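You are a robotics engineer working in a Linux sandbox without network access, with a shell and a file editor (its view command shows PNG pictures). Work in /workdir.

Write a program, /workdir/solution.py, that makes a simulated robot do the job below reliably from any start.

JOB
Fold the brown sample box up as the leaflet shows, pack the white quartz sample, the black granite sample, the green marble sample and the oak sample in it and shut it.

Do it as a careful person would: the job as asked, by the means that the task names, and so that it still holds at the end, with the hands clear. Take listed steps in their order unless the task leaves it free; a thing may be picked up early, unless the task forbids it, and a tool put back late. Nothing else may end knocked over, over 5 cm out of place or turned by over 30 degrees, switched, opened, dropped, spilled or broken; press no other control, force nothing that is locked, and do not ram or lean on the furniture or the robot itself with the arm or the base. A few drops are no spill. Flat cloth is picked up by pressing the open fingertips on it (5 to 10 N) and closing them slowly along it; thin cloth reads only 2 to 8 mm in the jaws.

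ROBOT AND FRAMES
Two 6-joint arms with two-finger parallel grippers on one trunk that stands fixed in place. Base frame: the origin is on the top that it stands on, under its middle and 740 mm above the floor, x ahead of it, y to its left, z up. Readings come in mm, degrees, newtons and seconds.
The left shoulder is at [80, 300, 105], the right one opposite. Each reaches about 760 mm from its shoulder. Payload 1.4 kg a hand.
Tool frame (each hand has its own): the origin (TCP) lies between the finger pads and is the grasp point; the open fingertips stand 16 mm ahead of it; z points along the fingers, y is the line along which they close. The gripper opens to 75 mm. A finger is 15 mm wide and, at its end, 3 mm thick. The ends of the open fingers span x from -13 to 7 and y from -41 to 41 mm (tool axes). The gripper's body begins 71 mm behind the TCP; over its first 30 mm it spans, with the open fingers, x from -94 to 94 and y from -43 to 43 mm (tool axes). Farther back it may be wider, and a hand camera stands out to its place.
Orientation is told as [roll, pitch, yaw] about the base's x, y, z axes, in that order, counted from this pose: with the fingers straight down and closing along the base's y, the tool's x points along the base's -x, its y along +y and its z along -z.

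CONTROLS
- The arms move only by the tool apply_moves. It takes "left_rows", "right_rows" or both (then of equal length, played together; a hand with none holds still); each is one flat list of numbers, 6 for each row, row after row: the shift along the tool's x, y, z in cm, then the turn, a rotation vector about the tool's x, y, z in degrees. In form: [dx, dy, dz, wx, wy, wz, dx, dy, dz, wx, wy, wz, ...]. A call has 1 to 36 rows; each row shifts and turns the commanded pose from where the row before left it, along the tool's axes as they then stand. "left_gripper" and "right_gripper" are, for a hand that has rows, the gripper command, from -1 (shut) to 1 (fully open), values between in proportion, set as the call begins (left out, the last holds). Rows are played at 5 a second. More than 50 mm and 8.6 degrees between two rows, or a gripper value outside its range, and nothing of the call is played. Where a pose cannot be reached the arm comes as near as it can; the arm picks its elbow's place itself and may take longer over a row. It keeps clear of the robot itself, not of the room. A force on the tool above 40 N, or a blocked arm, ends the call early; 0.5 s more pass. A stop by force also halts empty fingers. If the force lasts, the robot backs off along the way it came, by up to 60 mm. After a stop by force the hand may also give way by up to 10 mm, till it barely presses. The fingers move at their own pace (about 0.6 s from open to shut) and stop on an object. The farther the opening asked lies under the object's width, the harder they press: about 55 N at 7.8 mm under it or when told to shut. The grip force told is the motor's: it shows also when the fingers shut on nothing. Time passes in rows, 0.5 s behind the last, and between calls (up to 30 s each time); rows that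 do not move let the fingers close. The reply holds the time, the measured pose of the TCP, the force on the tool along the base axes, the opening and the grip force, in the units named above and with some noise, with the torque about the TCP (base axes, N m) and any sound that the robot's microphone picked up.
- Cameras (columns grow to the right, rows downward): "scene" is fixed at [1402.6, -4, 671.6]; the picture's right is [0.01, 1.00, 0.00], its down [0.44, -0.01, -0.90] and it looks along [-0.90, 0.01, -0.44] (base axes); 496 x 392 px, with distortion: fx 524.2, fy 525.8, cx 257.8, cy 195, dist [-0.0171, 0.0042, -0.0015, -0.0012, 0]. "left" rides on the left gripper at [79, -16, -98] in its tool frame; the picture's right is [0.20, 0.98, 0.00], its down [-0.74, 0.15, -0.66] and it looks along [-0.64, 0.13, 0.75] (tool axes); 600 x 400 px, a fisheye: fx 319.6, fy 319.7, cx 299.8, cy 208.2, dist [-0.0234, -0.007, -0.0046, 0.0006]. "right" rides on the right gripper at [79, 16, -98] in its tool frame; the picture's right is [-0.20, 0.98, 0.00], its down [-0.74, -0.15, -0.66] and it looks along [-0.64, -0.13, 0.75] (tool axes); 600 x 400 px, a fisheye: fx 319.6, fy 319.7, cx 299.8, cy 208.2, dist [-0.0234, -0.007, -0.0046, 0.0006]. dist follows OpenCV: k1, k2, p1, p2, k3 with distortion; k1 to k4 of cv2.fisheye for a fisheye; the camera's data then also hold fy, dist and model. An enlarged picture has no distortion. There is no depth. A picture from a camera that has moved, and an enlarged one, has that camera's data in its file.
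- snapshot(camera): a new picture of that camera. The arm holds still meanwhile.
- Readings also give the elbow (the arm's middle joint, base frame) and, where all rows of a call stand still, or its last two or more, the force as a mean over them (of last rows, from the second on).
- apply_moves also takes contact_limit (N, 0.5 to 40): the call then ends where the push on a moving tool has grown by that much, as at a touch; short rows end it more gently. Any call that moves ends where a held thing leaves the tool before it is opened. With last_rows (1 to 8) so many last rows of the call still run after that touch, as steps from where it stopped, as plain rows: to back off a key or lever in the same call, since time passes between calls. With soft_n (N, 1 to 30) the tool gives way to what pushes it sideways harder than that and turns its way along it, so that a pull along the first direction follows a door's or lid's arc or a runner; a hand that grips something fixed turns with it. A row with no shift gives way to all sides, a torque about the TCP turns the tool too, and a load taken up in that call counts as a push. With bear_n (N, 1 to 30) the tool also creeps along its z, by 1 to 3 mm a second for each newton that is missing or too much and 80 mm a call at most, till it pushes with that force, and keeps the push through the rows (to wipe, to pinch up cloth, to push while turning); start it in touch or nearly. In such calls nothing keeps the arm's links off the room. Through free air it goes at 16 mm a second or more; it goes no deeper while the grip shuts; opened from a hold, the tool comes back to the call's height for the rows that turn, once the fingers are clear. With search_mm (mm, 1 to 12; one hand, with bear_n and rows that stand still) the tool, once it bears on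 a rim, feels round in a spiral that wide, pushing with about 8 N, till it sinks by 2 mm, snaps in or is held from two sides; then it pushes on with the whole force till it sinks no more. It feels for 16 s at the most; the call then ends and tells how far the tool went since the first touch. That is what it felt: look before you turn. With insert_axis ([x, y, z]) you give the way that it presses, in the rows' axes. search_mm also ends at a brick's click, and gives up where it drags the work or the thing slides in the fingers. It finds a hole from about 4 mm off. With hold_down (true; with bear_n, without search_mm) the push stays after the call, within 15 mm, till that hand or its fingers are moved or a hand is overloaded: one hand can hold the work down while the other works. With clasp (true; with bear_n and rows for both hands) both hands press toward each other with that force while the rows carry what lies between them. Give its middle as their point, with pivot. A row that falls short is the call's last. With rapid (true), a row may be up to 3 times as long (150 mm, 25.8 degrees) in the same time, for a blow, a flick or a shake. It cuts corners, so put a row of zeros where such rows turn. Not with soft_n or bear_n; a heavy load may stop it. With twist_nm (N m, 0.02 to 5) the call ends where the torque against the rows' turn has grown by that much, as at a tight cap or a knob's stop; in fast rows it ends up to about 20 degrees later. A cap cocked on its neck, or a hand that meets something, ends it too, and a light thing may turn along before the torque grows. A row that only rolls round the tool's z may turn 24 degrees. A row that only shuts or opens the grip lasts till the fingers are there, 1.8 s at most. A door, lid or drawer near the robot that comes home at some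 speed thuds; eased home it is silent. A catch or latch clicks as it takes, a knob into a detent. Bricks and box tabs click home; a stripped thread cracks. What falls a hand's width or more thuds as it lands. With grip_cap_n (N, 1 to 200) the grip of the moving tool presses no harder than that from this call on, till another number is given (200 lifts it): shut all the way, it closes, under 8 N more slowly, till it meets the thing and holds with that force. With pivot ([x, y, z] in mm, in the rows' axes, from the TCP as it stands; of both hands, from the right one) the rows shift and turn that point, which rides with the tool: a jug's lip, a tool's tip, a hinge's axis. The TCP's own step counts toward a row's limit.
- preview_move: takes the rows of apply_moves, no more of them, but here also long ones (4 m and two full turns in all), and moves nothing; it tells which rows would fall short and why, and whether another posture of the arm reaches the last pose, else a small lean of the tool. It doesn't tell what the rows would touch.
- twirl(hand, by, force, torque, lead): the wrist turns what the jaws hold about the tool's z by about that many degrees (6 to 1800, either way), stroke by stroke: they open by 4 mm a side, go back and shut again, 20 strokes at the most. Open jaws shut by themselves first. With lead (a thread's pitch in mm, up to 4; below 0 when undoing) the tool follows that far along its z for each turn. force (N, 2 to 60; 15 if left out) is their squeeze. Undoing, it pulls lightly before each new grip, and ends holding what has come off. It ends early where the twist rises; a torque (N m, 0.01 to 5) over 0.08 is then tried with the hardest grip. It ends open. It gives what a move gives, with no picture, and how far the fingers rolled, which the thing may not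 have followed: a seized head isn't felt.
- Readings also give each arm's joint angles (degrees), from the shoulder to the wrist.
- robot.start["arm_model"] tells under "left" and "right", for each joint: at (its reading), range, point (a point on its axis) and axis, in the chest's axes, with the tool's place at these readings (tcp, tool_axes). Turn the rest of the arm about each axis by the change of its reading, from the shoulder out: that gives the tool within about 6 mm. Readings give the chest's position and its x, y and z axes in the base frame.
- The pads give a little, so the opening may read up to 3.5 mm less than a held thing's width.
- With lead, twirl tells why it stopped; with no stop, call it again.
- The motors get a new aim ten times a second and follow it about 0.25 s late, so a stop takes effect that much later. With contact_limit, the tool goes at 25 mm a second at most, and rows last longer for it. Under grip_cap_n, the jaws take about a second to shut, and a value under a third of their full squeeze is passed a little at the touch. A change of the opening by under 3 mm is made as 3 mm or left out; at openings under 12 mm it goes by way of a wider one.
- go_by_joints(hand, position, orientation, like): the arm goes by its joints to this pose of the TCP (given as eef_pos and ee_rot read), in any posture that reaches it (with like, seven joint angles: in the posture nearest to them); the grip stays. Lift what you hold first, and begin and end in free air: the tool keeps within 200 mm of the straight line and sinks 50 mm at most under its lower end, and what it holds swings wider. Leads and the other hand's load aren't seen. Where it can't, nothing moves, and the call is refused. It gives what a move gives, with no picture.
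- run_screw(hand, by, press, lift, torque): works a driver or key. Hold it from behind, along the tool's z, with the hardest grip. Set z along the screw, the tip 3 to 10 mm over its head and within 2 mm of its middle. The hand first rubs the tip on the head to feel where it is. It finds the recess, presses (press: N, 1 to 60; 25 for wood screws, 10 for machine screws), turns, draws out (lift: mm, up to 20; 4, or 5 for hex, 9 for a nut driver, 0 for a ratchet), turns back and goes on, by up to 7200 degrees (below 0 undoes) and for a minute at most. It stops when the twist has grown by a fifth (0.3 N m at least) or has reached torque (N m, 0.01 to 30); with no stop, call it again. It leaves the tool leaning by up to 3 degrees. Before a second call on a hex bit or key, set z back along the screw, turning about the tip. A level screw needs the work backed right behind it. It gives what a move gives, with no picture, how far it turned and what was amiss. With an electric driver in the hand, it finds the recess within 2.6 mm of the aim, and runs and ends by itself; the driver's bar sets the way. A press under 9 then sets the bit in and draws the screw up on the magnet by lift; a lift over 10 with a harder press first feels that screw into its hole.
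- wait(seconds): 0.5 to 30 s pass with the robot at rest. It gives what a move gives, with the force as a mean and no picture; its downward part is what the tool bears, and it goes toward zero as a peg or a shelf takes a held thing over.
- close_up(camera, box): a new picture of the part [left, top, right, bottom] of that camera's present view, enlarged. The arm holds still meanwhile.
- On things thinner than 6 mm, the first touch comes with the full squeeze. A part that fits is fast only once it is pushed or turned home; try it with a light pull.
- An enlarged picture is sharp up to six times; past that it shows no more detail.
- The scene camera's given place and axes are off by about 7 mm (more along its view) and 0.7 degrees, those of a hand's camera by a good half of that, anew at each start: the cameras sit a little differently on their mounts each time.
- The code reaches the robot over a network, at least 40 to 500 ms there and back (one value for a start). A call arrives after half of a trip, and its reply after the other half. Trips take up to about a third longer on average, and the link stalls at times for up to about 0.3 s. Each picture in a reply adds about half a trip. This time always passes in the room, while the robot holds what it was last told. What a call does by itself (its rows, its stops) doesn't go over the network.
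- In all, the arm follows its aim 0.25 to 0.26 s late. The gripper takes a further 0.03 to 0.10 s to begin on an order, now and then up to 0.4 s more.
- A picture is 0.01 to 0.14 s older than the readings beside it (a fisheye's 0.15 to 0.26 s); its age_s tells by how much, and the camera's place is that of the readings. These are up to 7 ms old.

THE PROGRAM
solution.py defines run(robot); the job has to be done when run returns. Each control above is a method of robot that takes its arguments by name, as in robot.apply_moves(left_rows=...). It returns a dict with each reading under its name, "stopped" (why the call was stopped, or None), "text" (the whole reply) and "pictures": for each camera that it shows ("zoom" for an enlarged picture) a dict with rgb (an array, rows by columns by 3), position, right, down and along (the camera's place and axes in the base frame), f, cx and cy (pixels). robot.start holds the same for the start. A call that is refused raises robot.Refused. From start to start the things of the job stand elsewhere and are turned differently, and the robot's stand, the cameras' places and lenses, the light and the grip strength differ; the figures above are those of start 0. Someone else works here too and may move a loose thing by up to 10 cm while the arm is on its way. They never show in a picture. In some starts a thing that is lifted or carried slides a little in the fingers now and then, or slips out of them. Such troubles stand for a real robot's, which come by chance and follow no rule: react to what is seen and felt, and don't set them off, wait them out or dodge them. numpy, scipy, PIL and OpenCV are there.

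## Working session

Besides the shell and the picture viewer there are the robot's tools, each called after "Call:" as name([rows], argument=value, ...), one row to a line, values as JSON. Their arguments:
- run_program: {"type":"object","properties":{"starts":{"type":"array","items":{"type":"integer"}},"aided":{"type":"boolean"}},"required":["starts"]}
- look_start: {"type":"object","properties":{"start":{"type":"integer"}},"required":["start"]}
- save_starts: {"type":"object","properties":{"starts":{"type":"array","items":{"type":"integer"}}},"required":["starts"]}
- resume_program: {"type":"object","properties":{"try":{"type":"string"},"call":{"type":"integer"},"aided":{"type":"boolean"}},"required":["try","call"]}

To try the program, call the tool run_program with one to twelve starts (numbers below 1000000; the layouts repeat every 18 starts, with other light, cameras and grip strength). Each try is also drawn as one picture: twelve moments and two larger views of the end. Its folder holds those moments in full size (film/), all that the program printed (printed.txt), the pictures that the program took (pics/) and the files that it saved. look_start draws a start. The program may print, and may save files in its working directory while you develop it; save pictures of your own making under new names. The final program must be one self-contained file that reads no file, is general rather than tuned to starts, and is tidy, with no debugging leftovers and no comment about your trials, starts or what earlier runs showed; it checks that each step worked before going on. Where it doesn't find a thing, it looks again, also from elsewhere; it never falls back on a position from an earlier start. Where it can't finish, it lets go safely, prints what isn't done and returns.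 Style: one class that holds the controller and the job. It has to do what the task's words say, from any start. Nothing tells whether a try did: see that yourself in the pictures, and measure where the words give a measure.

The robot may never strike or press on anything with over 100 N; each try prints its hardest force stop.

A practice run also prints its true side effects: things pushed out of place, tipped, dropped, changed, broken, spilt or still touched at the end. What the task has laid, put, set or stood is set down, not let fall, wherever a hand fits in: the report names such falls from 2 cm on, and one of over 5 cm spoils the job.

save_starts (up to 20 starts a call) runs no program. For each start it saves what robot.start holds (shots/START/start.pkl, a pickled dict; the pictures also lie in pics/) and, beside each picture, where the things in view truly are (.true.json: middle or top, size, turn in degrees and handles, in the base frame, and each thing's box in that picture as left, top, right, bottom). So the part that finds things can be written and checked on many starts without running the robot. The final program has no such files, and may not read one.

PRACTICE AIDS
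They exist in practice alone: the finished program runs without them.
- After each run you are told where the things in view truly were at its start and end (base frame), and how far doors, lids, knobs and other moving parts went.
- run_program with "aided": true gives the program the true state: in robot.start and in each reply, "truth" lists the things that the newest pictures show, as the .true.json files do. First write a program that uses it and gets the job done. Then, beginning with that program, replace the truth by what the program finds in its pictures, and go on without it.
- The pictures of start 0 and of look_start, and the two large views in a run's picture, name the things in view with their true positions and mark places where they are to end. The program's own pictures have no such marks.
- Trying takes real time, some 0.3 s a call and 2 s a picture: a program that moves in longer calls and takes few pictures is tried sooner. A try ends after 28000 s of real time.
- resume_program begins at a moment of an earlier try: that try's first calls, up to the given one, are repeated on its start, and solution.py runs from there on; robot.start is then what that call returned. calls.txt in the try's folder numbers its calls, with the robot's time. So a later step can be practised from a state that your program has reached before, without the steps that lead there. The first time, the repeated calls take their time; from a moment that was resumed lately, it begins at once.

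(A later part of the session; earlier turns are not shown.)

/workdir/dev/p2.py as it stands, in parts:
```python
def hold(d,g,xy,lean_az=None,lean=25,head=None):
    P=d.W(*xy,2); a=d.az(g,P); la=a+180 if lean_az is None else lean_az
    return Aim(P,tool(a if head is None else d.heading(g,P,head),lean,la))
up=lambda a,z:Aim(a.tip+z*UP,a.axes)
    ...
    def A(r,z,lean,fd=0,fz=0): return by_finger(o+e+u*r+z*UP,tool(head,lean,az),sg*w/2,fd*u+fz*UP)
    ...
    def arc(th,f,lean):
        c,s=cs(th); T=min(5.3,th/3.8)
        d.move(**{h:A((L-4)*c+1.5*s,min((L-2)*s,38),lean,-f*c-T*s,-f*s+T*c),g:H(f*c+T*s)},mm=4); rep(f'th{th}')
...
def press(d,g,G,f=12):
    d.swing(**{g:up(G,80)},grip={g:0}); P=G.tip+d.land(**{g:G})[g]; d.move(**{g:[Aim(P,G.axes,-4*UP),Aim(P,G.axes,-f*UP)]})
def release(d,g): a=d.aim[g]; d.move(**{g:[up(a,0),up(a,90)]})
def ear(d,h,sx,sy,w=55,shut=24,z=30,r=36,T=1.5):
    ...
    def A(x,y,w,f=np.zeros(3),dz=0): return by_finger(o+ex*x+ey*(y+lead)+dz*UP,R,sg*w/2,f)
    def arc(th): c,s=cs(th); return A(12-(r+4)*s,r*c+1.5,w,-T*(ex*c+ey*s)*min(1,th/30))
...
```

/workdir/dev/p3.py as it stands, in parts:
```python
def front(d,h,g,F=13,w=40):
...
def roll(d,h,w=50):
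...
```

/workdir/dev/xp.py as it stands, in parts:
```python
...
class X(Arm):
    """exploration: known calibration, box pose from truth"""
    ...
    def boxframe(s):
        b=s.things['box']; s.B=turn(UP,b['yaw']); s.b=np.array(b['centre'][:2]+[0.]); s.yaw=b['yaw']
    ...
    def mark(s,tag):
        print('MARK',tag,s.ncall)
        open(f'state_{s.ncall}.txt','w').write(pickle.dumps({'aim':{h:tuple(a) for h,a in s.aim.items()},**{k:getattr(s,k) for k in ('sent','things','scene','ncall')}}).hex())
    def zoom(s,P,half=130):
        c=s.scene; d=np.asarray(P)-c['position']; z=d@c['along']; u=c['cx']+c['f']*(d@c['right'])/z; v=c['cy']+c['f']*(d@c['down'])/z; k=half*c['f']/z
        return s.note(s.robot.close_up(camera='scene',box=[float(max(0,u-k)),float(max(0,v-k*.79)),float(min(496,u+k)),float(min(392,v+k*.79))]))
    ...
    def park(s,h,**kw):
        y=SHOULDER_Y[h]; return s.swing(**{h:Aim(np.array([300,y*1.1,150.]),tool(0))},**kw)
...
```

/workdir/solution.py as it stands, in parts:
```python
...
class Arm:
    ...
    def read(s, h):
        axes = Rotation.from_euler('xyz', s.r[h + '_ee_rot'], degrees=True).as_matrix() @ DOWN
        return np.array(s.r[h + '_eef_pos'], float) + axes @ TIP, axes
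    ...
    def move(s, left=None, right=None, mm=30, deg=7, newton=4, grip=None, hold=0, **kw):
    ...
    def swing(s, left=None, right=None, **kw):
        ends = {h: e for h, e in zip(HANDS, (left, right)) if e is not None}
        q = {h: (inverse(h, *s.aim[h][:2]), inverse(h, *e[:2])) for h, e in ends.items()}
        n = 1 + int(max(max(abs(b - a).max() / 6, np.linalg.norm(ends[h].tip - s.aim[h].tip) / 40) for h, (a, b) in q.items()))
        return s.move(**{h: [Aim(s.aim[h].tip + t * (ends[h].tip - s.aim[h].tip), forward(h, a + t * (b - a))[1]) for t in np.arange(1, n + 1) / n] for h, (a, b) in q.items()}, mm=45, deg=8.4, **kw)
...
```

```bash
cd /workdir/dev; cat xp.py p2.py p3.py; cat res.sh mk.sh; cat e16.py
```

```text
STATE=None
class X(Arm):
    """exploration: known calibration, box pose from truth"""
    def __init__(s,robot):
        Arm.__init__(s,robot)
        s.offset={'left':np.array([-1.1,0.9,-0.9,0.3,2.5,0.2]),'right':np.array([-1.6,1.4,-1.0,1.9,0.3,-2.6])}
        if STATE:
            st=pickle.loads(bytes.fromhex(STATE)); s.__dict__.update(st); s.note(robot.start); s.ncall-=1
        else:
            s.scene={k:v for k,v in robot.start['pictures']['scene'].items() if k!='rgb'}; s.sync()
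        s.boxframe()
    def boxframe(s):
        b=s.things['box']; s.B=turn(UP,b['yaw']); s.b=np.array(b['centre'][:2]+[0.]); s.yaw=b['yaw']
    def W(s,x,y,z): return s.b+s.B@[x,y,z]
    def mark(s,tag):
        print('MARK',tag,s.ncall)
        open(f'state_{s.ncall}.txt','w').write(pickle.dumps({'aim':{h:tuple(a) for h,a in s.aim.items()},**{k:getattr(s,k) for k in ('sent','things','scene','ncall')}}).hex())
    def zoom(s,P,half=130):
        c=s.scene; d=np.asarray(P)-c['position']; z=d@c['along']; u=c['cx']+c['f']*(d@c['right'])/z; v=c['cy']+c['f']*(d@c['down'])/z; k=half*c['f']/z
        return s.note(s.robot.close_up(camera='scene',box=[float(max(0,u-k)),float(max(0,v-k*.79)),float(min(496,u+k)),float(min(392,v+k*.79))]))
    def snap(s,h): return s.note(s.robot.snapshot(camera=h))
    def rep(s,tag,*hands,end='\n'):
        b=s.things['box']
        ab=lambda k:''.join(w[0] for w in k.split()).upper() if k not in('lid','lid flap') else k[-4:].strip()
        snd=[l for l in s.r['text'].split('\n') if 'click' in l or 'thud' in l or 'sound' in l]
        f=lambda v:','.join(f'{x:.1f}' for x in v)
        print(f"{tag:7s}{s.r['time_s']:.0f}s",*[f"{h[0]} {f((s.pose(h)[0]-s.b)@s.B)} e{f((s.pose(h)[0]-s.aim[h].tip)@s.B)} F{f(s.felt(h)@s.B)} op{s.op(h):.0f} |" for h in hands],' '.join(f"{ab(k)}={v['now']:.0f}" for k,v in s.things.items() if 'now' in v and abs(v['now'])>1.5),'|',*[int(v) for v in b['centre']],int(b['yaw']),b['tilt'],*snd,end=end)
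    def hinge(s,xy,out,head):
        """frame of a crease: point xy and outward azimuth out in box axes; the hand heads along out+head"""
        o=s.W(*xy,0); az=s.yaw+out; u=toward(az)
        def pose(d,z,lean,fd=0,fz=0,along=0):
            return Aim(o+u*d+z*UP+toward(az+90)*along,tool(az+head,lean,az),u*fd+fz*UP)
        return pose
    def az(s,h,p): return np.degrees(np.arctan2(p[1]-SHOULDER_Y[h],p[0]-60))
    def drag(s,pts,to,yaw,f=7):
        s.boxframe(); b0,y0=s.b.copy(),s.yaw
        def at(h,t,z,fz=0):
            p=b0+t*(np.r_[to,0]-b0)+turn(UP,y0+t*(yaw-y0))@[*pts[h],z]; a=s.az(h,p)
            v=np.r_[to,0]-b0+np.radians(yaw-y0)*np.cross(UP,p-b0-t*(np.r_[to,0]-b0)); v*=0.5*(0<t<=1)/np.linalg.norm(v)
            return Aim(p,tool(a,15,a+180),fz*(v-UP))
        s.swing(**{h:at(h,0,40) for h in pts},grip={h:0 for h in pts})
        s.move(**{h:[at(h,0,8),at(h,0,2,f)] for h in pts},mm=15)
        s.move(**{h:[at(h,t,2,f) for t in np.linspace(0,1,8)] for h in pts},mm=15); s.rep('drag',*pts)
        s.move(**{h:[at(h,1,2),at(h,1,60)] for h in pts}); s.boxframe()
    def park(s,h,**kw):
        y=SHOULDER_Y[h]; return s.swing(**{h:Aim(np.array([300,y*1.1,150.]),tool(0))},**kw)
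    def heading(s,h,p,axis):
        a=s.az(h,p); return a+((axis-a+90)%180-90)
    def land(s,deep=5,**aims):
        up=lambda a,z:Aim(a.tip+z*UP,a.axes)
        s.move(**{h:up(a,8) for h,a in aims.items()})
        s.move(**{h:up(a,-deep) for h,a in aims.items()},mm=5)
        return {h:s.pose(h)[0]-a.tip for h,a in aims.items()}
_init=X.__init__
def _i(s,robot):
    _init(s,robot); s.aim={h:Aim(*a) for h,a in s.aim.items()}
X.__init__=_i
cs=lambda a:(np.cos(np.radians(a)),np.sin(np.radians(a)))
def hold(d,g,xy,lean_az=None,lean=25,head=None):
    P=d.W(*xy,2); a=d.az(g,P); la=a+180 if lean_az is None else lean_az
    return Aim(P,tool(a if head is None else d.heading(g,P,head),lean,la))
up=lambda a,z:Aim(a.tip+z*UP,a.axes)
def side(d,h,g,sx,end=112,F=15,ln=4.5,w=40,L=47.8):
    d.boxframe(); o=d.W(sx*76.5,0,0); az=d.yaw+90-90*sx; u=toward(az); head=d.heading(h,o,az+90)
    sg=np.sign(tool(head)[:,1]@u); e=np.zeros(3)
    def A(r,z,lean,fd=0,fz=0): return by_finger(o+e+u*r+z*UP,tool(head,lean,az),sg*w/2,fd*u+fz*UP)
    G=hold(d,g,(-sx*25,0),az+180,25,az+90); P=G.tip
    def pad(): p,R=d.pose(h); b=p+R[:,1]*sg*d.op(h)/2-o; return b@u,b[2]
    def rep(t):
        d.rep(t,end=''); print(' pad %.1f %.1f op %.1f F'%(*pad(),d.op(h)),d.felt(h)@d.B,'hold',(d.pose(g)[0]-P)@d.B)
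    d.swing(**{h:A(L+7,70,ln),g:up(G,70)},grip={h:w,g:0})
    E=d.land(**{h:A(L+7,0,ln),g:G}); e=E[h]*UP; P=P+E[g]
    H=lambda f=0,fz=15:Aim(P,G.axes,-fz*UP+u*f/2)
    d.move(**{g:[H(0,4),H()]})
    def arc(th,f,lean):
        c,s=cs(th); T=min(5.3,th/3.8)
        d.move(**{h:A((L-4)*c+1.5*s,min((L-2)*s,38),lean,-f*c-T*s,-f*s+T*c),g:H(f*c+T*s)},mm=4); rep(f'th{th}')
    d.move(**{h:[A(L+7,0,ln,0,-3),A(L-2,0,ln,-7,-4),A(L-4,0,ln,-F,-6)],g:[H(),H(5),H(F)]},newton=3); rep('load')
    arc(15,F,ln-5); arc(33,F,ln-11)
    d.move(**{h:[A(L-4,12,0,-3),A(L+7,12,ln)],g:H()},mm=8); rep('let')
    ln=10
    d.move(**{h:A(L+7,-3,ln)},mm=6)
    d.move(**{h:[A(L+7,0,ln,0,-2),A(L-2,0,ln,-6,-2),A(L-4,0,ln,-11,-2)],g:[H(),H(5),H(11)]},newton=3); rep('load')
    for th,f in ((25,11),(45,8),(60,5)): arc(th,f,ln-th/6)
    w=16; d.move(**{h:d.aim[h]._replace(tip=d.aim[h].tip+12*u)},grip={h:w},mm=6); arc(75,2,0)
    z=36; r=z/np.tan(np.radians(end))+1.6-2; k=r
    for i in range(3):
        d.move(**{h:A(k,z,0,-6,-2)},mm=5); rep('over'); err=pad()[0]-r
        if err<1: break
        k-=err
    d.move(**{h:[A(6,z,0),A(6,90,0),A(40,90,0)],g:[H(),H(0,0),Aim(P+80*UP,G.axes)]},mm=15); rep('off')
def press(d,g,G,f=12):
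    d.swing(**{g:up(G,80)},grip={g:0}); P=G.tip+d.land(**{g:G})[g]; d.move(**{g:[Aim(P,G.axes,-4*UP),Aim(P,G.axes,-f*UP)]})
def release(d,g): a=d.aim[g]; d.move(**{g:[up(a,0),up(a,90)]})
def ear(d,h,sx,sy,w=55,shut=24,z=30,r=36,T=1.5):
    d.boxframe(); o=d.W(sx*76.5,sy*73.2,z); R=tool(d.heading(h,o,d.yaw+90)); ex,ey=d.B[:,0]*sx,d.B[:,1]*sy
    lead=6+18*(R[:,0]@ey>0); sg=-np.sign(R[:,1]@ex)
    def A(x,y,w,f=np.zeros(3),dz=0): return by_finger(o+ex*x+ey*(y+lead)+dz*UP,R,sg*w/2,f)
    def arc(th): c,s=cs(th); return A(12-(r+4)*s,r*c+1.5,w,-T*(ex*c+ey*s)*min(1,th/30))
    def rep(t):
        p=d.pose(h)[0]+R[:,1]*sg*d.op(h)/2-o; d.rep(t,end=''); print(' finger %.0f %.0f op %.0f'%(p@ex,p@ey-lead,d.op(h)),d.felt(h)@d.B)
    d.swing(**{h:A(28,r,w,dz=50)},grip={h:w})
    d.move(**{h:[A(28,r,w)]+[arc(th) for th in range(0,136,15)]},mm=10); rep('sweep')
    d.move(**{h:A(2-shut,-36,shut)},grip={h:shut},mm=10,hold=2); rep('pinch')
    d.move(**{h:[A(-26,-25,45),A(-26,-25,45,dz=50)]},grip={h:45},mm=12); rep('off')
def again(d,h,g,sx,plan):
    d.boxframe(); o=d.W(sx*76.5,0,0); az=d.yaw+90-90*sx; u=toward(az); head=d.heading(h,o,az+90)
    def A(r,z,fd=0,fz=0): return Aim(o+u*r+z*UP,tool(head,8,az),fd*u+fz*UP)
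    G=hold(d,g,(-sx*35,0),az+180,25,az+90); P=G.tip
    def rep(t): d.rep(t,h)
    d.swing(**{h:A(45,80),g:up(G,80)},grip={h:0,g:0})
    P=P+d.land(**{g:G})[g]; d.move(**{g:[Aim(P,G.axes,-4*UP),Aim(P,G.axes,-12*UP)]})
    for pts,t in plan:
        d.move(**{h:[A(45,60),A(45,33)]})
        for p in pts: d.move(**{h:A(*p)},mm=10); rep('push')
        if t: d.note(d.robot.wait(seconds=t)); rep('held')
        d.move(**{h:[A(pts[-1][0],40),A(20,60),A(45,70)]}); rep('off')
    d.move(**{g:[Aim(P,G.axes),Aim(P+80*UP,G.axes)]})
def front(d,h,g,F=13,w=40):
    d.boxframe(); o=d.W(0,-76.5,0); az=d.yaw-90; u=toward(az); head=d.heading(h,o,az+90)
    sg=np.sign(tool(head)[:,1]@u); e=np.zeros(3); L=47.5; r0=51.5
    def A(r,z,lean,fd=0,fz=0,k=1): return by_finger(o+e+u*r+z*UP,tool(head,lean,az),k*sg*w/2,fd*u+fz*UP)
    G=hold(d,g,(0,25),d.yaw+60,28,az+90); P=G.tip
    def pad(k=1): p,R=d.pose(h); b=p+R[:,1]*k*sg*d.op(h)/2-o; return b@u,b[2]
    def rep(t,k=1):
        d.rep(t,end=''); print(' pad %.1f %.1f op %.1f F'%(*pad(k),d.op(h)),d.felt(h)@d.B)
    ln=4.5
    d.swing(**{h:A(r0+L+7,70,ln),g:up(G,80)},grip={h:w,g:0})
    E=d.land(**{h:A(r0+L+7,0,ln),g:G}); e=E[h]*UP; P=P+E[g]
    H=lambda f=0,fz=15:Aim(P,G.axes,-fz*UP+u*f/2)
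    d.move(**{g:[H(0,4),H()]})
    def arc(th,f,lean):
        c,s=cs(th); T=min(5.3,th/7.5)
        d.move(**{h:A(r0+(L-4)*c+1.5*s,(L-2)*s,lean,-f*c-T*s,-f*s+T*c),g:H(f*c+T*s)},mm=4); rep(f'th{th}')
    d.move(**{h:[A(r0+L+7,0,ln,0,-3),A(r0+L-2,0,ln,-7,-4)],g:[H(),H(5)]},newton=3); rep('edge')
    d.move(**{h:[A(r0+L-4,0,ln,-F,-6)],g:[H(F)]},newton=3); rep('load')
    arc(20,F,ln-6); arc(45,F,ln-14)
    d.move(**{h:[A(r0+L-4,14,0,-2),A(r0+L+7,14,ln)],g:H()},mm=8); rep('let')
    d.move(**{h:A(r0+L+7,-3,10)},mm=6)
    d.move(**{h:[A(r0+L+7,0,10,0,-2),A(r0+L-2,0,10,-5,-2)],g:[H(),H(5)]},newton=3); rep('load')
    for th,f in ((15,5),(30,4),(50,2.5),(70,1.5),(100,0)):
        c,s=cs(th); T=2.2 if th<40 else 1.5
        d.move(**{h:A(94*c,min(94*s,80),10-th/10,-f*c-T*s,-f*s+T*c),g:H(f)},mm=8); rep(f'up{th}')
    d.move(**{h:[A(70,85,0)],g:H()},mm=15); rep('free'); d.zoom(o,130)
    d.move(**{h:[A(85,100,0)]})
    d.mark('frontup')
def roll(d,h,w=50):
    d.boxframe(); o=d.W(0,-76.5,0); az=d.yaw-90; u=toward(az); R=tool(d.heading(h,o,az+90)); sg=np.sign(R[:,1]@u); o=o+R[:,0]*12
    def A(r,z,w,fd=0,fz=0): return by_finger(o+u*r+z*UP,R,-sg*w/2,fd*u+fz*UP)
    def rep(t):
        p,Q=d.pose(h); b=p-Q[:,1]*sg*d.op(h)/2-o; d.rep(t,end=''); print(' in %.1f %.1f op %.1f F'%(b@u,b[2],d.op(h)),d.felt(h)@d.B)
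    d.move(**{h:[A(85,100,w),A(80,55,w)]},grip={h:w})
    for r,z,fd,fz in ((45,65,-1,.5),(5,80,-2,0),(-15,76,-3,-1),(-27,64,-3,-3),(-33,50,-1,-4),(-33,40,0,-4)):
        d.move(**{h:A(r,z,w,fd,fz)},mm=6); rep('roll')
    d.zoom(o,100)
    d.move(**{h:A(-29,38,34,0,-4)},grip={h:34},mm=5); rep('back')
    d.move(**{h:A(-29,25,34,0,-4)},mm=5); rep('down')
    d.move(**{h:A(-22,18,24,0,-2)},grip={h:24},mm=5); rep('down'); d.zoom(o,100)
    d.move(**{h:A(-9,16,10)},grip={h:9},mm=5,hold=2); rep('pinch')
    d.move(**{h:A(-6,16,5)},grip={h:4},mm=5,hold=2); rep('pinch')
    d.move(**{h:[A(-18,16,30),A(-18,90,30)]},grip={h:30},mm=8); rep('off'); d.zoom(o,100)
#!/bin/bash
# res.sh RUN CALL files... : build with the saved state
cd /workdir/dev; run=$(ls -d ../runs/$1* | tail -1); n=$2; shift; shift
cat "$@" > ../solution.py; echo "STATE='$(cat $run/state_$n.txt)'" >> ../solution.py; python3 -m py_compile ../solution.py; basename $run
#!/bin/bash
cd /workdir/dev; cat "$@" > ../solution.py; python3 -m py_compile ../solution.py
def run(robot):
    d=X(robot)
    front(d,'right','left')
    roll(d,'right'); d.mark('rolled')
```

```bash
cd /workdir; ls start0/pics pics | head -60; cat dev/e15.py dev/e14.py; ls runs/033_start6 runs/033_start6/pics; cat runs/033_start6/printed.txt | tail -30
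```

```text
pics:
all0.png
all1.png
blank.png
leaf.png
mosaic_raw.png
tmp.png
tmp2.png

start0/pics:
000_left.json
000_left.png
000_right.json
000_right.png
000_scene.json
000_scene.png
def run(robot):
    d=X(robot)
    again(d,'left','right',1,[([(-10,36),(-25,32,-4,-2),(-31,25,-4,-6),(-34,20,-5,-9),(-35,18,-6,-13)],8)])
    again(d,'right','left',-1,[([(-10,36),(-28,30,-4,-2),(-35,22,-4,-7),(-37,18,-5,-10)],8)]); d.mark('sides'); d.zoom(d.b,150)
def run(robot):
    d=X(robot)
    side(d,'left','right',1); d.zoom(d.b,200)
    side(d,'right','left',-1); d.mark('sides'); d.zoom(d.b,200)
runs/033_start6:
calls.txt
film
film.png
pics
printed.txt
solution.py
state_67.txt

runs/033_start6/pics:
088_zoom.json
088_zoom.png
push   77s l 75.1,0.6,39.4 e8.6,0.6,3.4 F-1.9,0.2,-2.1 op0 | LS=60 RS=95 | 283 -49 2 75 0
push   78s l 51.8,1.0,30.8 e0.3,1.0,-1.2 F-4.0,-0.2,-1.5 op0 | LS=60 RS=131 | 283 -49 2 75 0
push   79s l 48.7,1.4,27.1 e3.2,1.4,2.1 F-5.0,-0.1,-7.2 op0 | LS=60 RFE=-4 RS=137 RBE=-4 | 283 -49 2 75 0
push   80s l 46.2,1.5,24.9 e3.7,1.5,4.9 F-6.5,-0.1,-11.4 op0 | LS=60 RFE=-11 RS=140 RBE=-11 | 283 -49 2 75 0
push   81s l 44.1,1.6,21.8 e2.6,1.6,3.8 F-7.3,-0.1,-14.9 op0 | LS=60 RFE=-23 RS=145 RBE=-23 | 283 -49 1 75 0
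held   89s l 40.0,1.6,15.2 e-1.5,1.6,-2.8 F-6.0,-0.2,-11.7 op0 | LS=60 RFE=-69 RS=158 RBE=-69 | 283 -50 2 75 0
off    92s l 120.2,-0.8,68.8 e-1.3,-0.8,-1.2 F0.1,0.0,0.7 op0 | LS=60 RFE=-34 RS=92 RBE=-35 | 283 -50 2 75 0
push   102s r -76.5,1.5,35.4 e-10.0,1.5,-0.6 F1.9,0.5,-1.1 op0 | LS=94 RFE=-34 RS=85 RBE=-35 | 283 -49 2 75 0
push   103s r -53.1,1.2,26.7 e-4.6,1.2,-3.3 F4.2,0.0,-0.4 op0 | LS=134 RFE=-34 RS=85 RBE=-35 | 283 -49 2 75 0
push   104s r -51.0,1.3,24.0 e-9.5,1.3,2.0 F6.2,0.4,-9.9 op0 | LFE=-8 LS=139 RFE=-34 RS=85 LBE=-8 RBE=-35 | 283 -49 2 75 0
push   105s r -49.1,1.5,21.0 e-9.6,1.5,3.0 F7.5,0.3,-13.6 op0 | LFE=-19 LS=144 RFE=-34 RS=85 LBE=-19 RBE=-35 | 283 -49 1 75 0
held   113s r -47.4,1.6,19.8 e-7.9,1.6,1.8 F7.0,0.2,-12.6 op0 | LFE=-28 LS=147 RFE=-34 RS=85 LBE=-28 RBE=-34 | 283 -49 2 75 0
off    115s r -122.9,-1.0,69.1 e-1.4,-1.0,-0.9 F0.0,0.2,0.4 op0 | LFE=-13 LS=87 RFE=-34 RS=85 LBE=-13 RBE=-34 | 283 -49 2 75 0
MARK sides 67
```

View /workdir/start0/pics/000_scene.png

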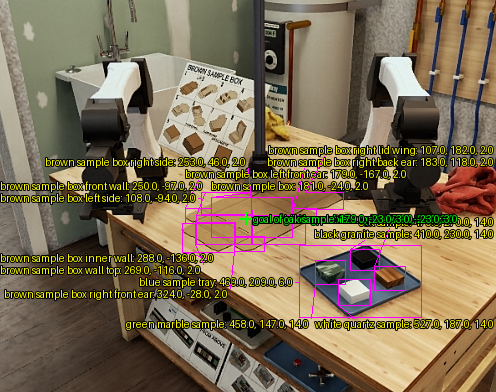

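View /workdir/pics/leaf.png

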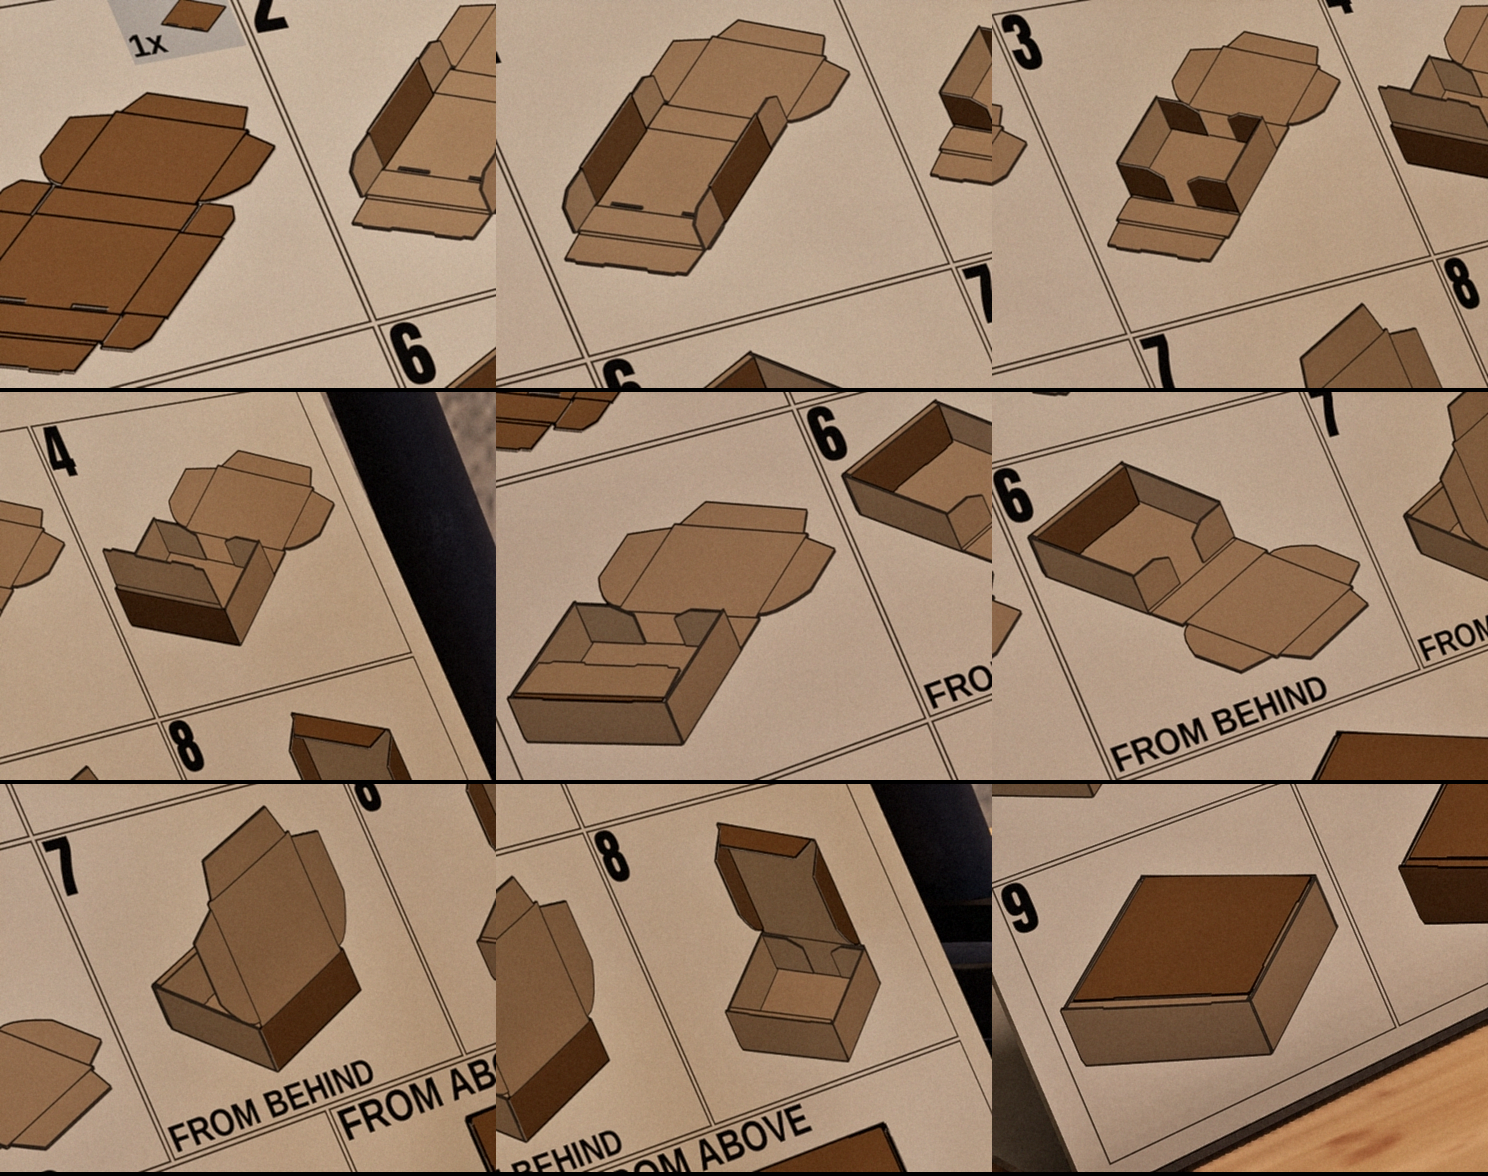

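View /workdir/runs/033_start6/pics/088_zoom.png

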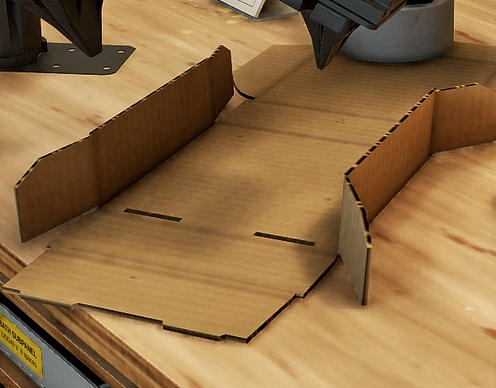

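View /workdir/pics/blank.png

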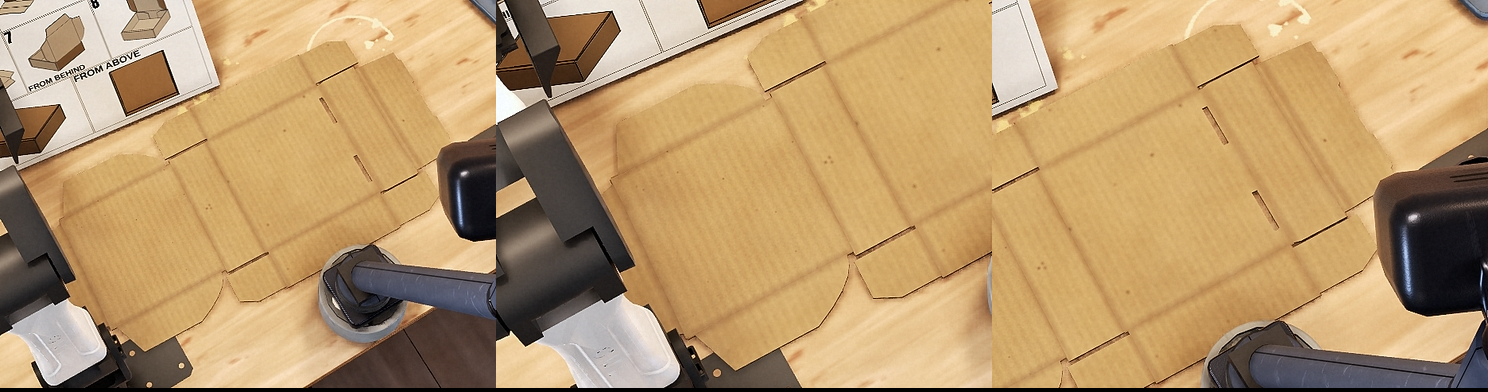

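```bash
cd /workdir/dev; python3 - <<'E'
s=open('p2.py').read()
s=s.replace("def ear(d,h,sx,sy,w=55,shut=24,z=30,r=36,T=1.5):","def ear(d,h,sx,sy,w=55,shut=24,z=30,r=36,T=1.5,th0=-30):")
s=s.replace("return A(12-(r+4)*s,r*c+1.5,w,-T*(ex*c+ey*s)*min(1,th/30))","return A(12-(r+4)*s,r*c+1.5,w,-T*(ex*c+ey*s)*np.clip(th/30,0,1))")
s=s.replace("d.swing(**{h:A(28,r,w,dz=50)},grip={h:w})\n    d.move(**{h:[A(28,r,w)]+[arc(th) for th in range(0,136,15)]},mm=10)","d.swing(**{h:up(arc(th0),50)},grip={h:w})\n    d.move(**{h:[arc(th) for th in range(th0,136,15)]},mm=10)")
open('p2.py','w').write(s)
E
grep -l "ear(" e*.py; cat ../runs/031_start6/solution.py | tail -12 | cut -c1-200; cat ../runs/031_start6/printed.txt | tail -22; cat ../runs/032_start6/printed.txt
```

```text
        d.move(**{h:[A(pts[-1][0],40),A(20,60),A(45,70)]}); rep('off')
    d.move(**{g:[Aim(P,G.axes),Aim(P+80*UP,G.axes)]})
def run(robot):
    d=X(robot)
    again(d,'left','right',1,[([(-10,36),(-25,32,-4,-2)],8)])
    again(d,'right','left',-1,[([(-10,36),(-28,30,-4,-2)],8)]); d.mark('sides')
    for h,g,sx in (('right','left',-1),('left','right',1)):
        d.park(g); d.boxframe(); press(d,g,hold(d,g,(-sx*35,0),d.yaw+90+90*sx,30,d.yaw+90))
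        for sy in (-1,1): ear(d,h,sx,sy)
        d.park(h); release(d,g)
    d.park(g); d.mark('ears'); d.zoom(d.b,150)
STATE='8004956c150000000000007d94288c0361696d947d94288c046c65667494288c166e756d70792e5f636f72652e6d756c74696172726179948c0c5f7265636f6e7374727563749493948c056e756d7079948c076e6461727261799493944b00859
push   98s r -77.1,1.5,35.2 e-10.6,1.5,-0.8 F1.9,0.3,-1.1 op0 | LS=94 RS=78 | 283 -50 2 75 0
push   99s r -52.6,1.9,27.9 e-4.1,1.9,-2.1 F4.3,0.1,-1.0 op0 | LS=134 RS=78 | 283 -50 2 75 0
held   108s r -52.1,2.0,27.8 e-3.6,2.0,-2.2 F4.2,0.1,-0.8 op0 | LS=134 RS=78 | 283 -49 2 75 0
off    110s r -124.0,0.1,69.8 e-2.5,0.1,-0.2 F0.4,0.1,-0.2 op0 | LS=79 RS=78 | 283 -49 2 75 0
MARK sides 62
sweep  126s LFE=129 LS=83 RS=72 | 277 -45 2 74 0 finger -11 -19 op 55 [ 0.   2.1 -0.4]
pinch  128s LFE=140 LS=88 RS=72 | 277 -45 2 74 0 finger -19 -28 op 24 [ 0.7  1.4 -0.3]
off    130s LFE=74 LS=72 RS=72 | 277 -45 2 74 0 finger -26 -25 op 45 [-0.  -0.1  1.1]
sweep  137s LFE=74 LS=86 RS=72 LBE=124 | 277 -45 2 74 0 finger -29 -28 op 55 [-2.2 -0.6 -2.4]
pinch  138s LFE=74 LS=92 RS=72 LBE=142 | 277 -45 2 74 0 finger -24 -33 op 24 [-0.3 -0.6 -1.1]
off    140s LFE=74 LS=75 RS=72 LBE=75 | 277 -45 2 74 0 finger -25 -23 op 45 [-0.1 -0.4  0.9]
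LIMIT left [-32.   50.9  37.   90.7  -4.8 -17.7]
LIMIT left [-31.6  60.   19.7 100.   -2.5 -16.9]
LIMIT left [-31.6  55.7  30.5  93.5  -2.5 -16.9]
LIMIT left [-31.6  53.9  36.3  89.5  -2.5 -16.9]
sweep  161s LFE=73 LS=76 RFE=150 RS=76 LBE=75 | 278 -44 2 74 0 finger -13 -27 op 55 [0.5 0.6 0.5]
pinch  162s LFE=73 LS=76 RFE=151 RS=83 LBE=75 | 278 -44 2 74 0 finger -19 -31 op 24 [-0.6  0.5 -0.5]
off    164s LFE=73 LS=76 RFE=82 RS=69 LBE=75 | 278 -44 2 74 0 finger -25 -24 op 45 [-0.3  0.2 -0.8]
sweep  172s LFE=71 LS=76 RFE=82 RS=81 LBE=75 RBE=107 | 280 -44 2 73 0 finger -31 -31 op 55 [ 2.6 -0.5 -4.9]
pinch  174s LFE=71 LS=76 RFE=82 RS=87 LBE=75 RBE=133 | 280 -44 2 73 0 finger -20 -32 op 24 [-0.5 -0.5 -2.5]
off    176s LFE=71 LS=76 RFE=82 RS=76 LBE=75 RBE=69 | 280 -44 2 73 0 finger -27 -25 op 45 [ 0.5 -0.3  1. ]
MARK ears 93
LIMIT right [ 32.9  50.6  39.1  91.    3.1 -39.2]
edge   193s LFE=71 LS=76 RFE=82 RS=76 LBE=75 RBE=69 | 282 -46 2 73 0 pad 99.3 -4.9 op 40.6 F [-0.2  7.3 -3.8]
load   194s LFE=71 LS=76 RFE=82 RS=76 LBE=75 RBE=69 | 282 -46 2 73 0 pad 96.9 -5.6 op 41.2 F [-0.4 13.3 -5.7]
th20   196s LFE=71 IW=2 WT=3 FW=2 LS=76 RFE=82 RS=76 LBE=75 RBE=69 | 282 -46 2 73 0 pad 96.6 3.9 op 41.2 F [-0.6 13.9  1. ]
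th45   198s LFE=71 IW=26 WT=16 LS=76 RFE=82 RS=76 LBE=75 RBE=69 | 281 -46 2 73 0 pad 85.8 27.0 op 41.2 F [-0.6 13.5 -4.9]
let    200s LFE=71 IW=9 WT=3 LS=76 RFE=82 RS=76 LBE=75 RBE=69 | 281 -46 2 73 0 pad 105.5 10.8 op 40.0 F [-0.1  0.3 -0.1]
load   202s LFE=71 IW=10 WT=3 LS=76 RFE=82 RS=76 LBE=74 RBE=69 | 281 -46 2 73 0 pad 97.3 -4.4 op 40.6 F [-0.6  5.1 -1.9]
up15   204s LFE=71 IW=19 WT=12 FW=7 LS=76 RFE=82 RS=76 LBE=74 RBE=69 | 281 -46 2 73 0 pad 89.3 21.4 op 40.3 F [-0.8  5.2  0.4]
up30   205s LFE=71 IW=24 WT=16 FW=16 LS=76 RFE=82 RS=76 LBE=74 RBE=69 | 281 -46 2 73 0 pad 77.7 40.6 op 40.3 F [-0.8  4.   0.7]
up50   207s LFE=71 IW=23 WT=16 FW=35 LS=76 RFE=82 RS=76 LBE=74 RBE=69 | 281 -46 2 73 0 pad 58.5 63.0 op 40.3 F [-0.7  2.3  0.7]
up70   208s LFE=75 IW=21 WT=15 FW=53 LS=73 RFE=82 RS=76 LBE=74 RBE=69 | 281 -46 2 73 0 pad 34.6 74.2 op 40.3 F [-0.4  2.3 -0.2]
up100  210s LFE=95 IW=17 WT=11 FW=92 LS=73 RFE=95 RS=75 LBE=74 RBE=69 | 281 -46 2 73 0 pad -13.2 76.0 op 40.3 F [-0.4  1.8 -0.3]
free   212s LFE=74 IW=10 WT=5 FW=44 LS=73 RFE=82 RS=75 LBE=74 RBE=69 | 281 -46 2 73 0 pad 70.6 81.7 op 40.0 F [ 0.1  0.1 -0.3]
MARK frontup 112
LIMIT right [ 30.7  52.7  28.3  96.8  -0.3 -41.3]
roll   217s LFE=78 IW=12 WT=7 FW=60 LS=72 RFE=82 RS=75 LBE=74 RBE=69 | 281 -46 2 73 0 in 45.0 68.4 op 49.9 F [-0.3  1.  -0.8]
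roll   220s LFE=88 IW=13 WT=7 FW=86 LS=72 RFE=88 RS=75 LBE=74 RBE=69 | 281 -46 2 73 0 in 1.0 77.1 op 49.9 F [-0.2  1.2  1.4]
roll   221s LFE=106 IW=17 WT=12 FW=95 LS=72 RFE=110 RS=74 LBE=74 RBE=69 | 281 -46 2 73 0 in -17.4 74.4 op 49.6 F [-0.4  2.3 -0.2]
roll   222s LFE=115 IW=24 WT=30 FW=97 LS=72 RFE=121 RS=74 LBE=74 RBE=69 | 281 -46 2 73 0 in -29.4 64.9 op 49.9 F [-0.3  2.1 -3.3]
roll   224s LFE=121 IW=25 WT=39 FW=98 LS=73 RFE=124 RS=73 LBE=74 RBE=69 | 281 -46 2 73 0 in -31.6 58.8 op 49.9 F [-0.1  0.1 -8. ]
roll   225s LFE=122 IW=26 WT=41 FW=98 LS=74 RFE=124 RS=73 LBE=74 RBE=69 | 281 -46 1 73 0 in -31.1 56.9 op 49.9 F [  0.2  -1.3 -11.8]
back   226s LFE=123 IW=27 WT=46 FW=96 LS=77 RFE=124 RS=76 LBE=74 RBE=69 | 281 -46 1 73 0 in -30.0 54.5 op 33.8 F [  0.2  -1.6 -11.8]
down   227s LFE=123 IW=27 WT=47 FW=96 LS=77 RFE=125 RS=76 LBE=74 RBE=69 | 281 -46 1 73 0 in -30.1 53.7 op 33.8 F [  0.6  -2.3 -17.6]
down   228s LFE=123 IW=29 WT=50 FW=95 LS=79 RFE=125 RS=78 LBE=74 RBE=69 | 281 -46 1 73 0 in -29.1 52.3 op 24.2 F [  0.6  -3.2 -18.6]
pinch  230s LFE=124 IW=30 WT=53 FW=94 LS=81 RFE=126 RS=80 LBE=74 RBE=69 | 281 -46 1 73 0 in -27.4 50.8 op 8.7 F [  0.2  -4.6 -17. ]
pinch  232s LFE=121 IW=27 WT=59 FW=93 LS=83 RFE=124 RS=82 LBE=74 RBE=69 | 281 -46 2 73 0 in -23.5 49.7 op 3.4 F [  0.2  -4.4 -16.5]
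off    235s LFE=80 IW=14 WT=43 FW=54 LS=80 RFE=82 RS=78 LBE=74 RBE=69 | 281 -46 2 73 0 in -18.8 90.4 op 29.4 F [-0.1 -0.2 -0.2]
MARK rolled 128
```

```bash
cd /workdir/dev; cat > e17.py <<'E'
def run(robot):
    d=X(robot)
    for h,g,sx,th0 in (('right','left',-1,-45),('left','right',1,-60)):
        d.park(g); d.boxframe(); press(d,g,hold(d,g,(-sx*35,0),d.yaw+90+90*sx,30,d.yaw+90))
        for sy in (-1,1): ear(d,h,sx,sy,th0=th0)
        d.park(h); release(d,g)
    d.park(g); d.mark('ears'); d.zoom(d.b,150)
    front(d,'right','left')
    roll(d,'right'); d.mark('rolled')
E
./res.sh 033 67 arm.py xp.py p2.py p3.py e17.py
```

```text
033_start6
```

Call:
resume_program(try="runs/033_start6", call=67, aided=true)

```text
start 6: the program crashed; ended at 190 s after 32 calls; force stops 0; side effects: none; picture: runs/034_start6/film.png
truly, at the start (base frame, mm): brown sample box middle [239.0, -90.0, 2.0], turned 73.0 degrees; white quartz sample middle [400.0, 159.0, 14.0], turned -176.0 degrees; brown sample box inside top [237.0, -89.0, 3.0], turned 73.0 degrees; black granite sample middle [308.0, 244.0, 14.0], turned -176.0 degrees; green marble sample middle [321.0, 148.0, 14.0], turned -168.0 degrees; oak sample middle [388.0, 254.0, 14.0], turned -175.0 degrees; blue sample tray middle [354.0, 201.0, 6.0], turned -172.0 degrees; brown sample box left front ear middle [307.0, -216.0, 2.0], turned to -0.0 degrees (shut 90.0, open 0.0); brown sample box inner wall middle [387.0, -135.0, 2.0], turned to -0.0 degrees (shut 90.0, open 0.0); brown sample box wall top middle [361.0, -127.0, 2.0], turned to -0.0 degrees (shut 90.0, open 0.0); brown sample box front wall middle [335.0, -119.0, 2.0], turned to -0.0 degrees (shut 90.0, open 0.0);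 brown sample box left side middle [209.0, -186.0, 2.0], turned to -0.0 degrees (shut 90.0, open 0.0); brown sample box right front ear middle [366.0, -24.0, 2.0], turned to -0.0 degrees (shut 90.0, open 0.0); brown sample box right side middle [268.0, 6.0, 2.0], turned to -0.0 degrees (shut 90.0, open 0.0); brown sample box left back ear middle [114.0, -157.0, 2.0], turned to 0.0 degrees (shut 90.0, open 0.0); brown sample box right back ear middle [172.0, 35.0, 2.0], turned to 0.0 degrees (shut 90.0, open 0.0)
truly, at the end (base frame, mm): brown sample box middle [290.0, -45.0, 2.0], turned 82.0 degrees; white quartz sample middle [400.0, 159.0, 14.0], turned -176.0 degrees; brown sample box inside top [289.0, -45.0, 3.0], turned 82.0 degrees; black granite sample middle [308.0, 244.0, 14.0], turned -176.0 degrees; green marble sample middle [321.0, 148.0, 14.0], turned -168.0 degrees; oak sample middle [388.0, 254.0, 14.0], turned -175.0 degrees; blue sample tray middle [354.0, 201.0, 6.0], turned -172.0 degrees; brown sample box left side middle [279.0, -126.0, 25.0], turned to 77.4 degrees (shut 90.0, open 0.0); brown sample box left front ear middle [381.0, -140.0, 25.0], turned to 1.1 degrees (shut 90.0, open 0.0); brown sample box left back ear middle [183.0, -102.0, 27.0], turned to 23.6 degrees (shut 90.0, open 0.0); brown sample box right back ear middle [206.0, 57.0, 25.0], turned to -26.4 degrees (shut 90.0, open 0.0); red t-shirt middle [78.0, 531.0, 34.0], its own corners (two of the hem, then the upper outer ends) [[115.0, 537.0, 1.0], [67.0, 503.0, 1.0], [34.0, 442.0, 1.0], [83.0, 598.0, 1.0]], the middle of its top edge [51.0, 509.0, 60.0], 17% lying open; brown sample box front wall middle [390.0, -59.0, 2.0], turned to 0.0 degrees (shut 90.0, open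 0.0); brown sample box wall top middle [417.0, -63.0, 2.0], turned to 0.1 degrees (shut 90.0, open 0.0); brown sample box right side middle [301.0, 32.0, 26.0], turned to 85.9 degrees (shut 90.0, open 0.0); brown sample box inner wall middle [444.0, -66.0, 2.0], turned to 0.5 degrees (shut 90.0, open 0.0)
truly, parts that move: brown sample box left front ear turns from 90 (shut) to 0 (open) degrees: -0 at the start, -28.1 to 2.2 on the way, 1.1 at the end; brown sample box inner wall turns from 90 (shut) to 0 (open) degrees: -0 at the start, -0 to 0.5 on the way, 0.5 at the end; brown sample box wall top turns from 90 (shut) to 0 (open) degrees: -0 at the start, -0.1 to 0.8 on the way, 0.1 at the end; brown sample box front wall turns from 90 (shut) to 0 (open) degrees: -0 at the start, -0.1 to 0.6 on the way, 0 at the end; brown sample box left side turns from 90 (shut) to 0 (open) degrees: -0 at the start, -0 to 146.8 on the way, 77.4 at the end; brown sample box right front ear turns from 90 (shut) to 0 (open) degrees: -0 at the start, -69.4 to 141.9 on the way, 77.3 at the end; brown sample box right side turns from 90 (shut) to 0 (open) degrees: -0 at the start, -0 to 158.1 on the way, 85.9 at the end; brown sample box left back ear turns from 90 (shut) to 0 (open) degrees: 0 at the start, -28 to 50.4 on the way, 23.6 at the end
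sweep  133s LFE=2 LS=103 RFE=-29 RS=80 LBE=-13 RBE=-26 | 277 -39 2 73 0 finger -5 -20 op 55 [1.1 2.4 0.6]
pinch  135s LFE=2 LS=111 RFE=-29 RS=80 LBE=-13 RBE=-26 | 277 -39 2 73 0 finger -12 -34 op 24 [1.6 0.8 0. ]
off    137s LS=87 RFE=-28 RS=80 LBE=-13 RBE=-26 | 277 -39 2 73 0 finger -23 -25 op 45 [0.2 0.1 1.8]
sweep  144s LS=93 RFE=-28 RS=80 LBE=44 RBE=-26 | 292 -44 2 80 0 finger -14 -6 op 55 [-0.9 -4.6 -2.9]
pinch  146s LS=93 RFE=-28 RS=80 LBE=50 RBE=-27 | 294 -45 2 81 0 finger -14 -13 op 24 [ 0.7 -4.1 -3.2]
off    148s LS=87 RFE=-28 RS=80 LBE=24 RBE=-27 | 294 -45 2 81 0 finger -25 -23 op 45 [-0.3 -0.7  1.4]
sweep  168s LS=78 RFE=136 RS=88 LBE=24 RBE=-27 | 290 -45 2 82 0 finger -14 -15 op 55 [ 0.2  2.2 -1. ]
pinch  169s LS=78 RFE=142 RS=87 LBE=24 RBE=-27 | 290 -45 2 82 0 finger -21 -28 op 24 [-0.2  1.  -0.1]
off    171s LS=78 RFE=77 RS=79 LBE=24 RBE=-27 | 290 -45 2 82 0 finger -25 -24 op 45 [-0.4  0.1 -0.9]
sweep  180s LS=77 RFE=77 RS=81 LBE=24 RBE=-26 | 290 -45 2 82 0 finger -14 -29 op 55 [ 0.3  0.  -0.3]
pinch  181s LS=77 RFE=77 RS=86 LBE=24 RBE=-26 | 290 -45 2 82 0 finger -21 -37 op 24 [-0.3  0.1 -0.6]
off    183s LS=77 RFE=77 RS=86 LBE=24 RBE=-26 | 290 -45 2 82 0 finger -25 -26 op 45 [0.  0.1 1. ]
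MARK ears 98
Traceback (most recent call last):
  File "solution.py", line 316, in run
    front(d,'right','left')
    ~~~~~^^^^^^^^^^^^^^^^^^
  File "solution.py", line 275, in front
    d.swing(**{h:A(r0+L+7,70,ln),g:up(G,80)},grip={h:w,g:0})
    ~~~~~~~^^^^^^^^^^^^^^^^^^^^^^^^^^^^^^^^^^^^^^^^^^^^^^^^^
  File "solution.py", line 145, in swing
    n = 1 + int(max(max(abs(b - a).max() / 6, np.linalg.norm(ends[h].tip - s.aim[h].tip) / 40) for h, (a, b) in q.items()))
                ~~~^^^^^^^^^^^^^^^^^^^^^^^^^^^^^^^^^^^^^^^^^^^^^^^^^^^^^^^^^^^^^^^^^^^^^^^^^^^^^^^^^^^^^^^^^^^^^^^^^^^^^^^
  File "solution.py", line 145, in <genexpr>
    n = 1 + int(max(max(abs(b - a).max() / 6, np.linalg.norm(ends[h].tip - s.aim[h].tip) / 40) for h, (a, b) in q.items()))
                            ~~^~~
TypeError: unsupported operand type(s) for -: 'NoneType' and 'float'
```

```bash
cd /workdir/dev; cat > e18.py <<'E'
def run(robot):
    d=X(robot)
    roll(d,'right'); d.mark('rolled')
E
sed -i 's/d.move(\*\*{h:\[A(85,100,w),A(80,55,w)\]},grip={h:w})/d.move(**{h:[A(-10,105,w),A(50,105,w),A(45,75,w)]},grip={h:w})/; s/((45,65,-1,.5),(5,80,-2,0),(-15,76,-3,-1),(-27,64,-3,-3),(-33,50,-1,-4),(-33,40,0,-4))/((15,76,-1,0),(-5,74,-1,-1),(-20,64,-1,-2),(-30,52,-1,-4),(-31,42,0,-4))/' p3.py; ./res.sh 032 128 arm.py xp.py p2.py p3.py e18.py
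```

```text
032_start6
```

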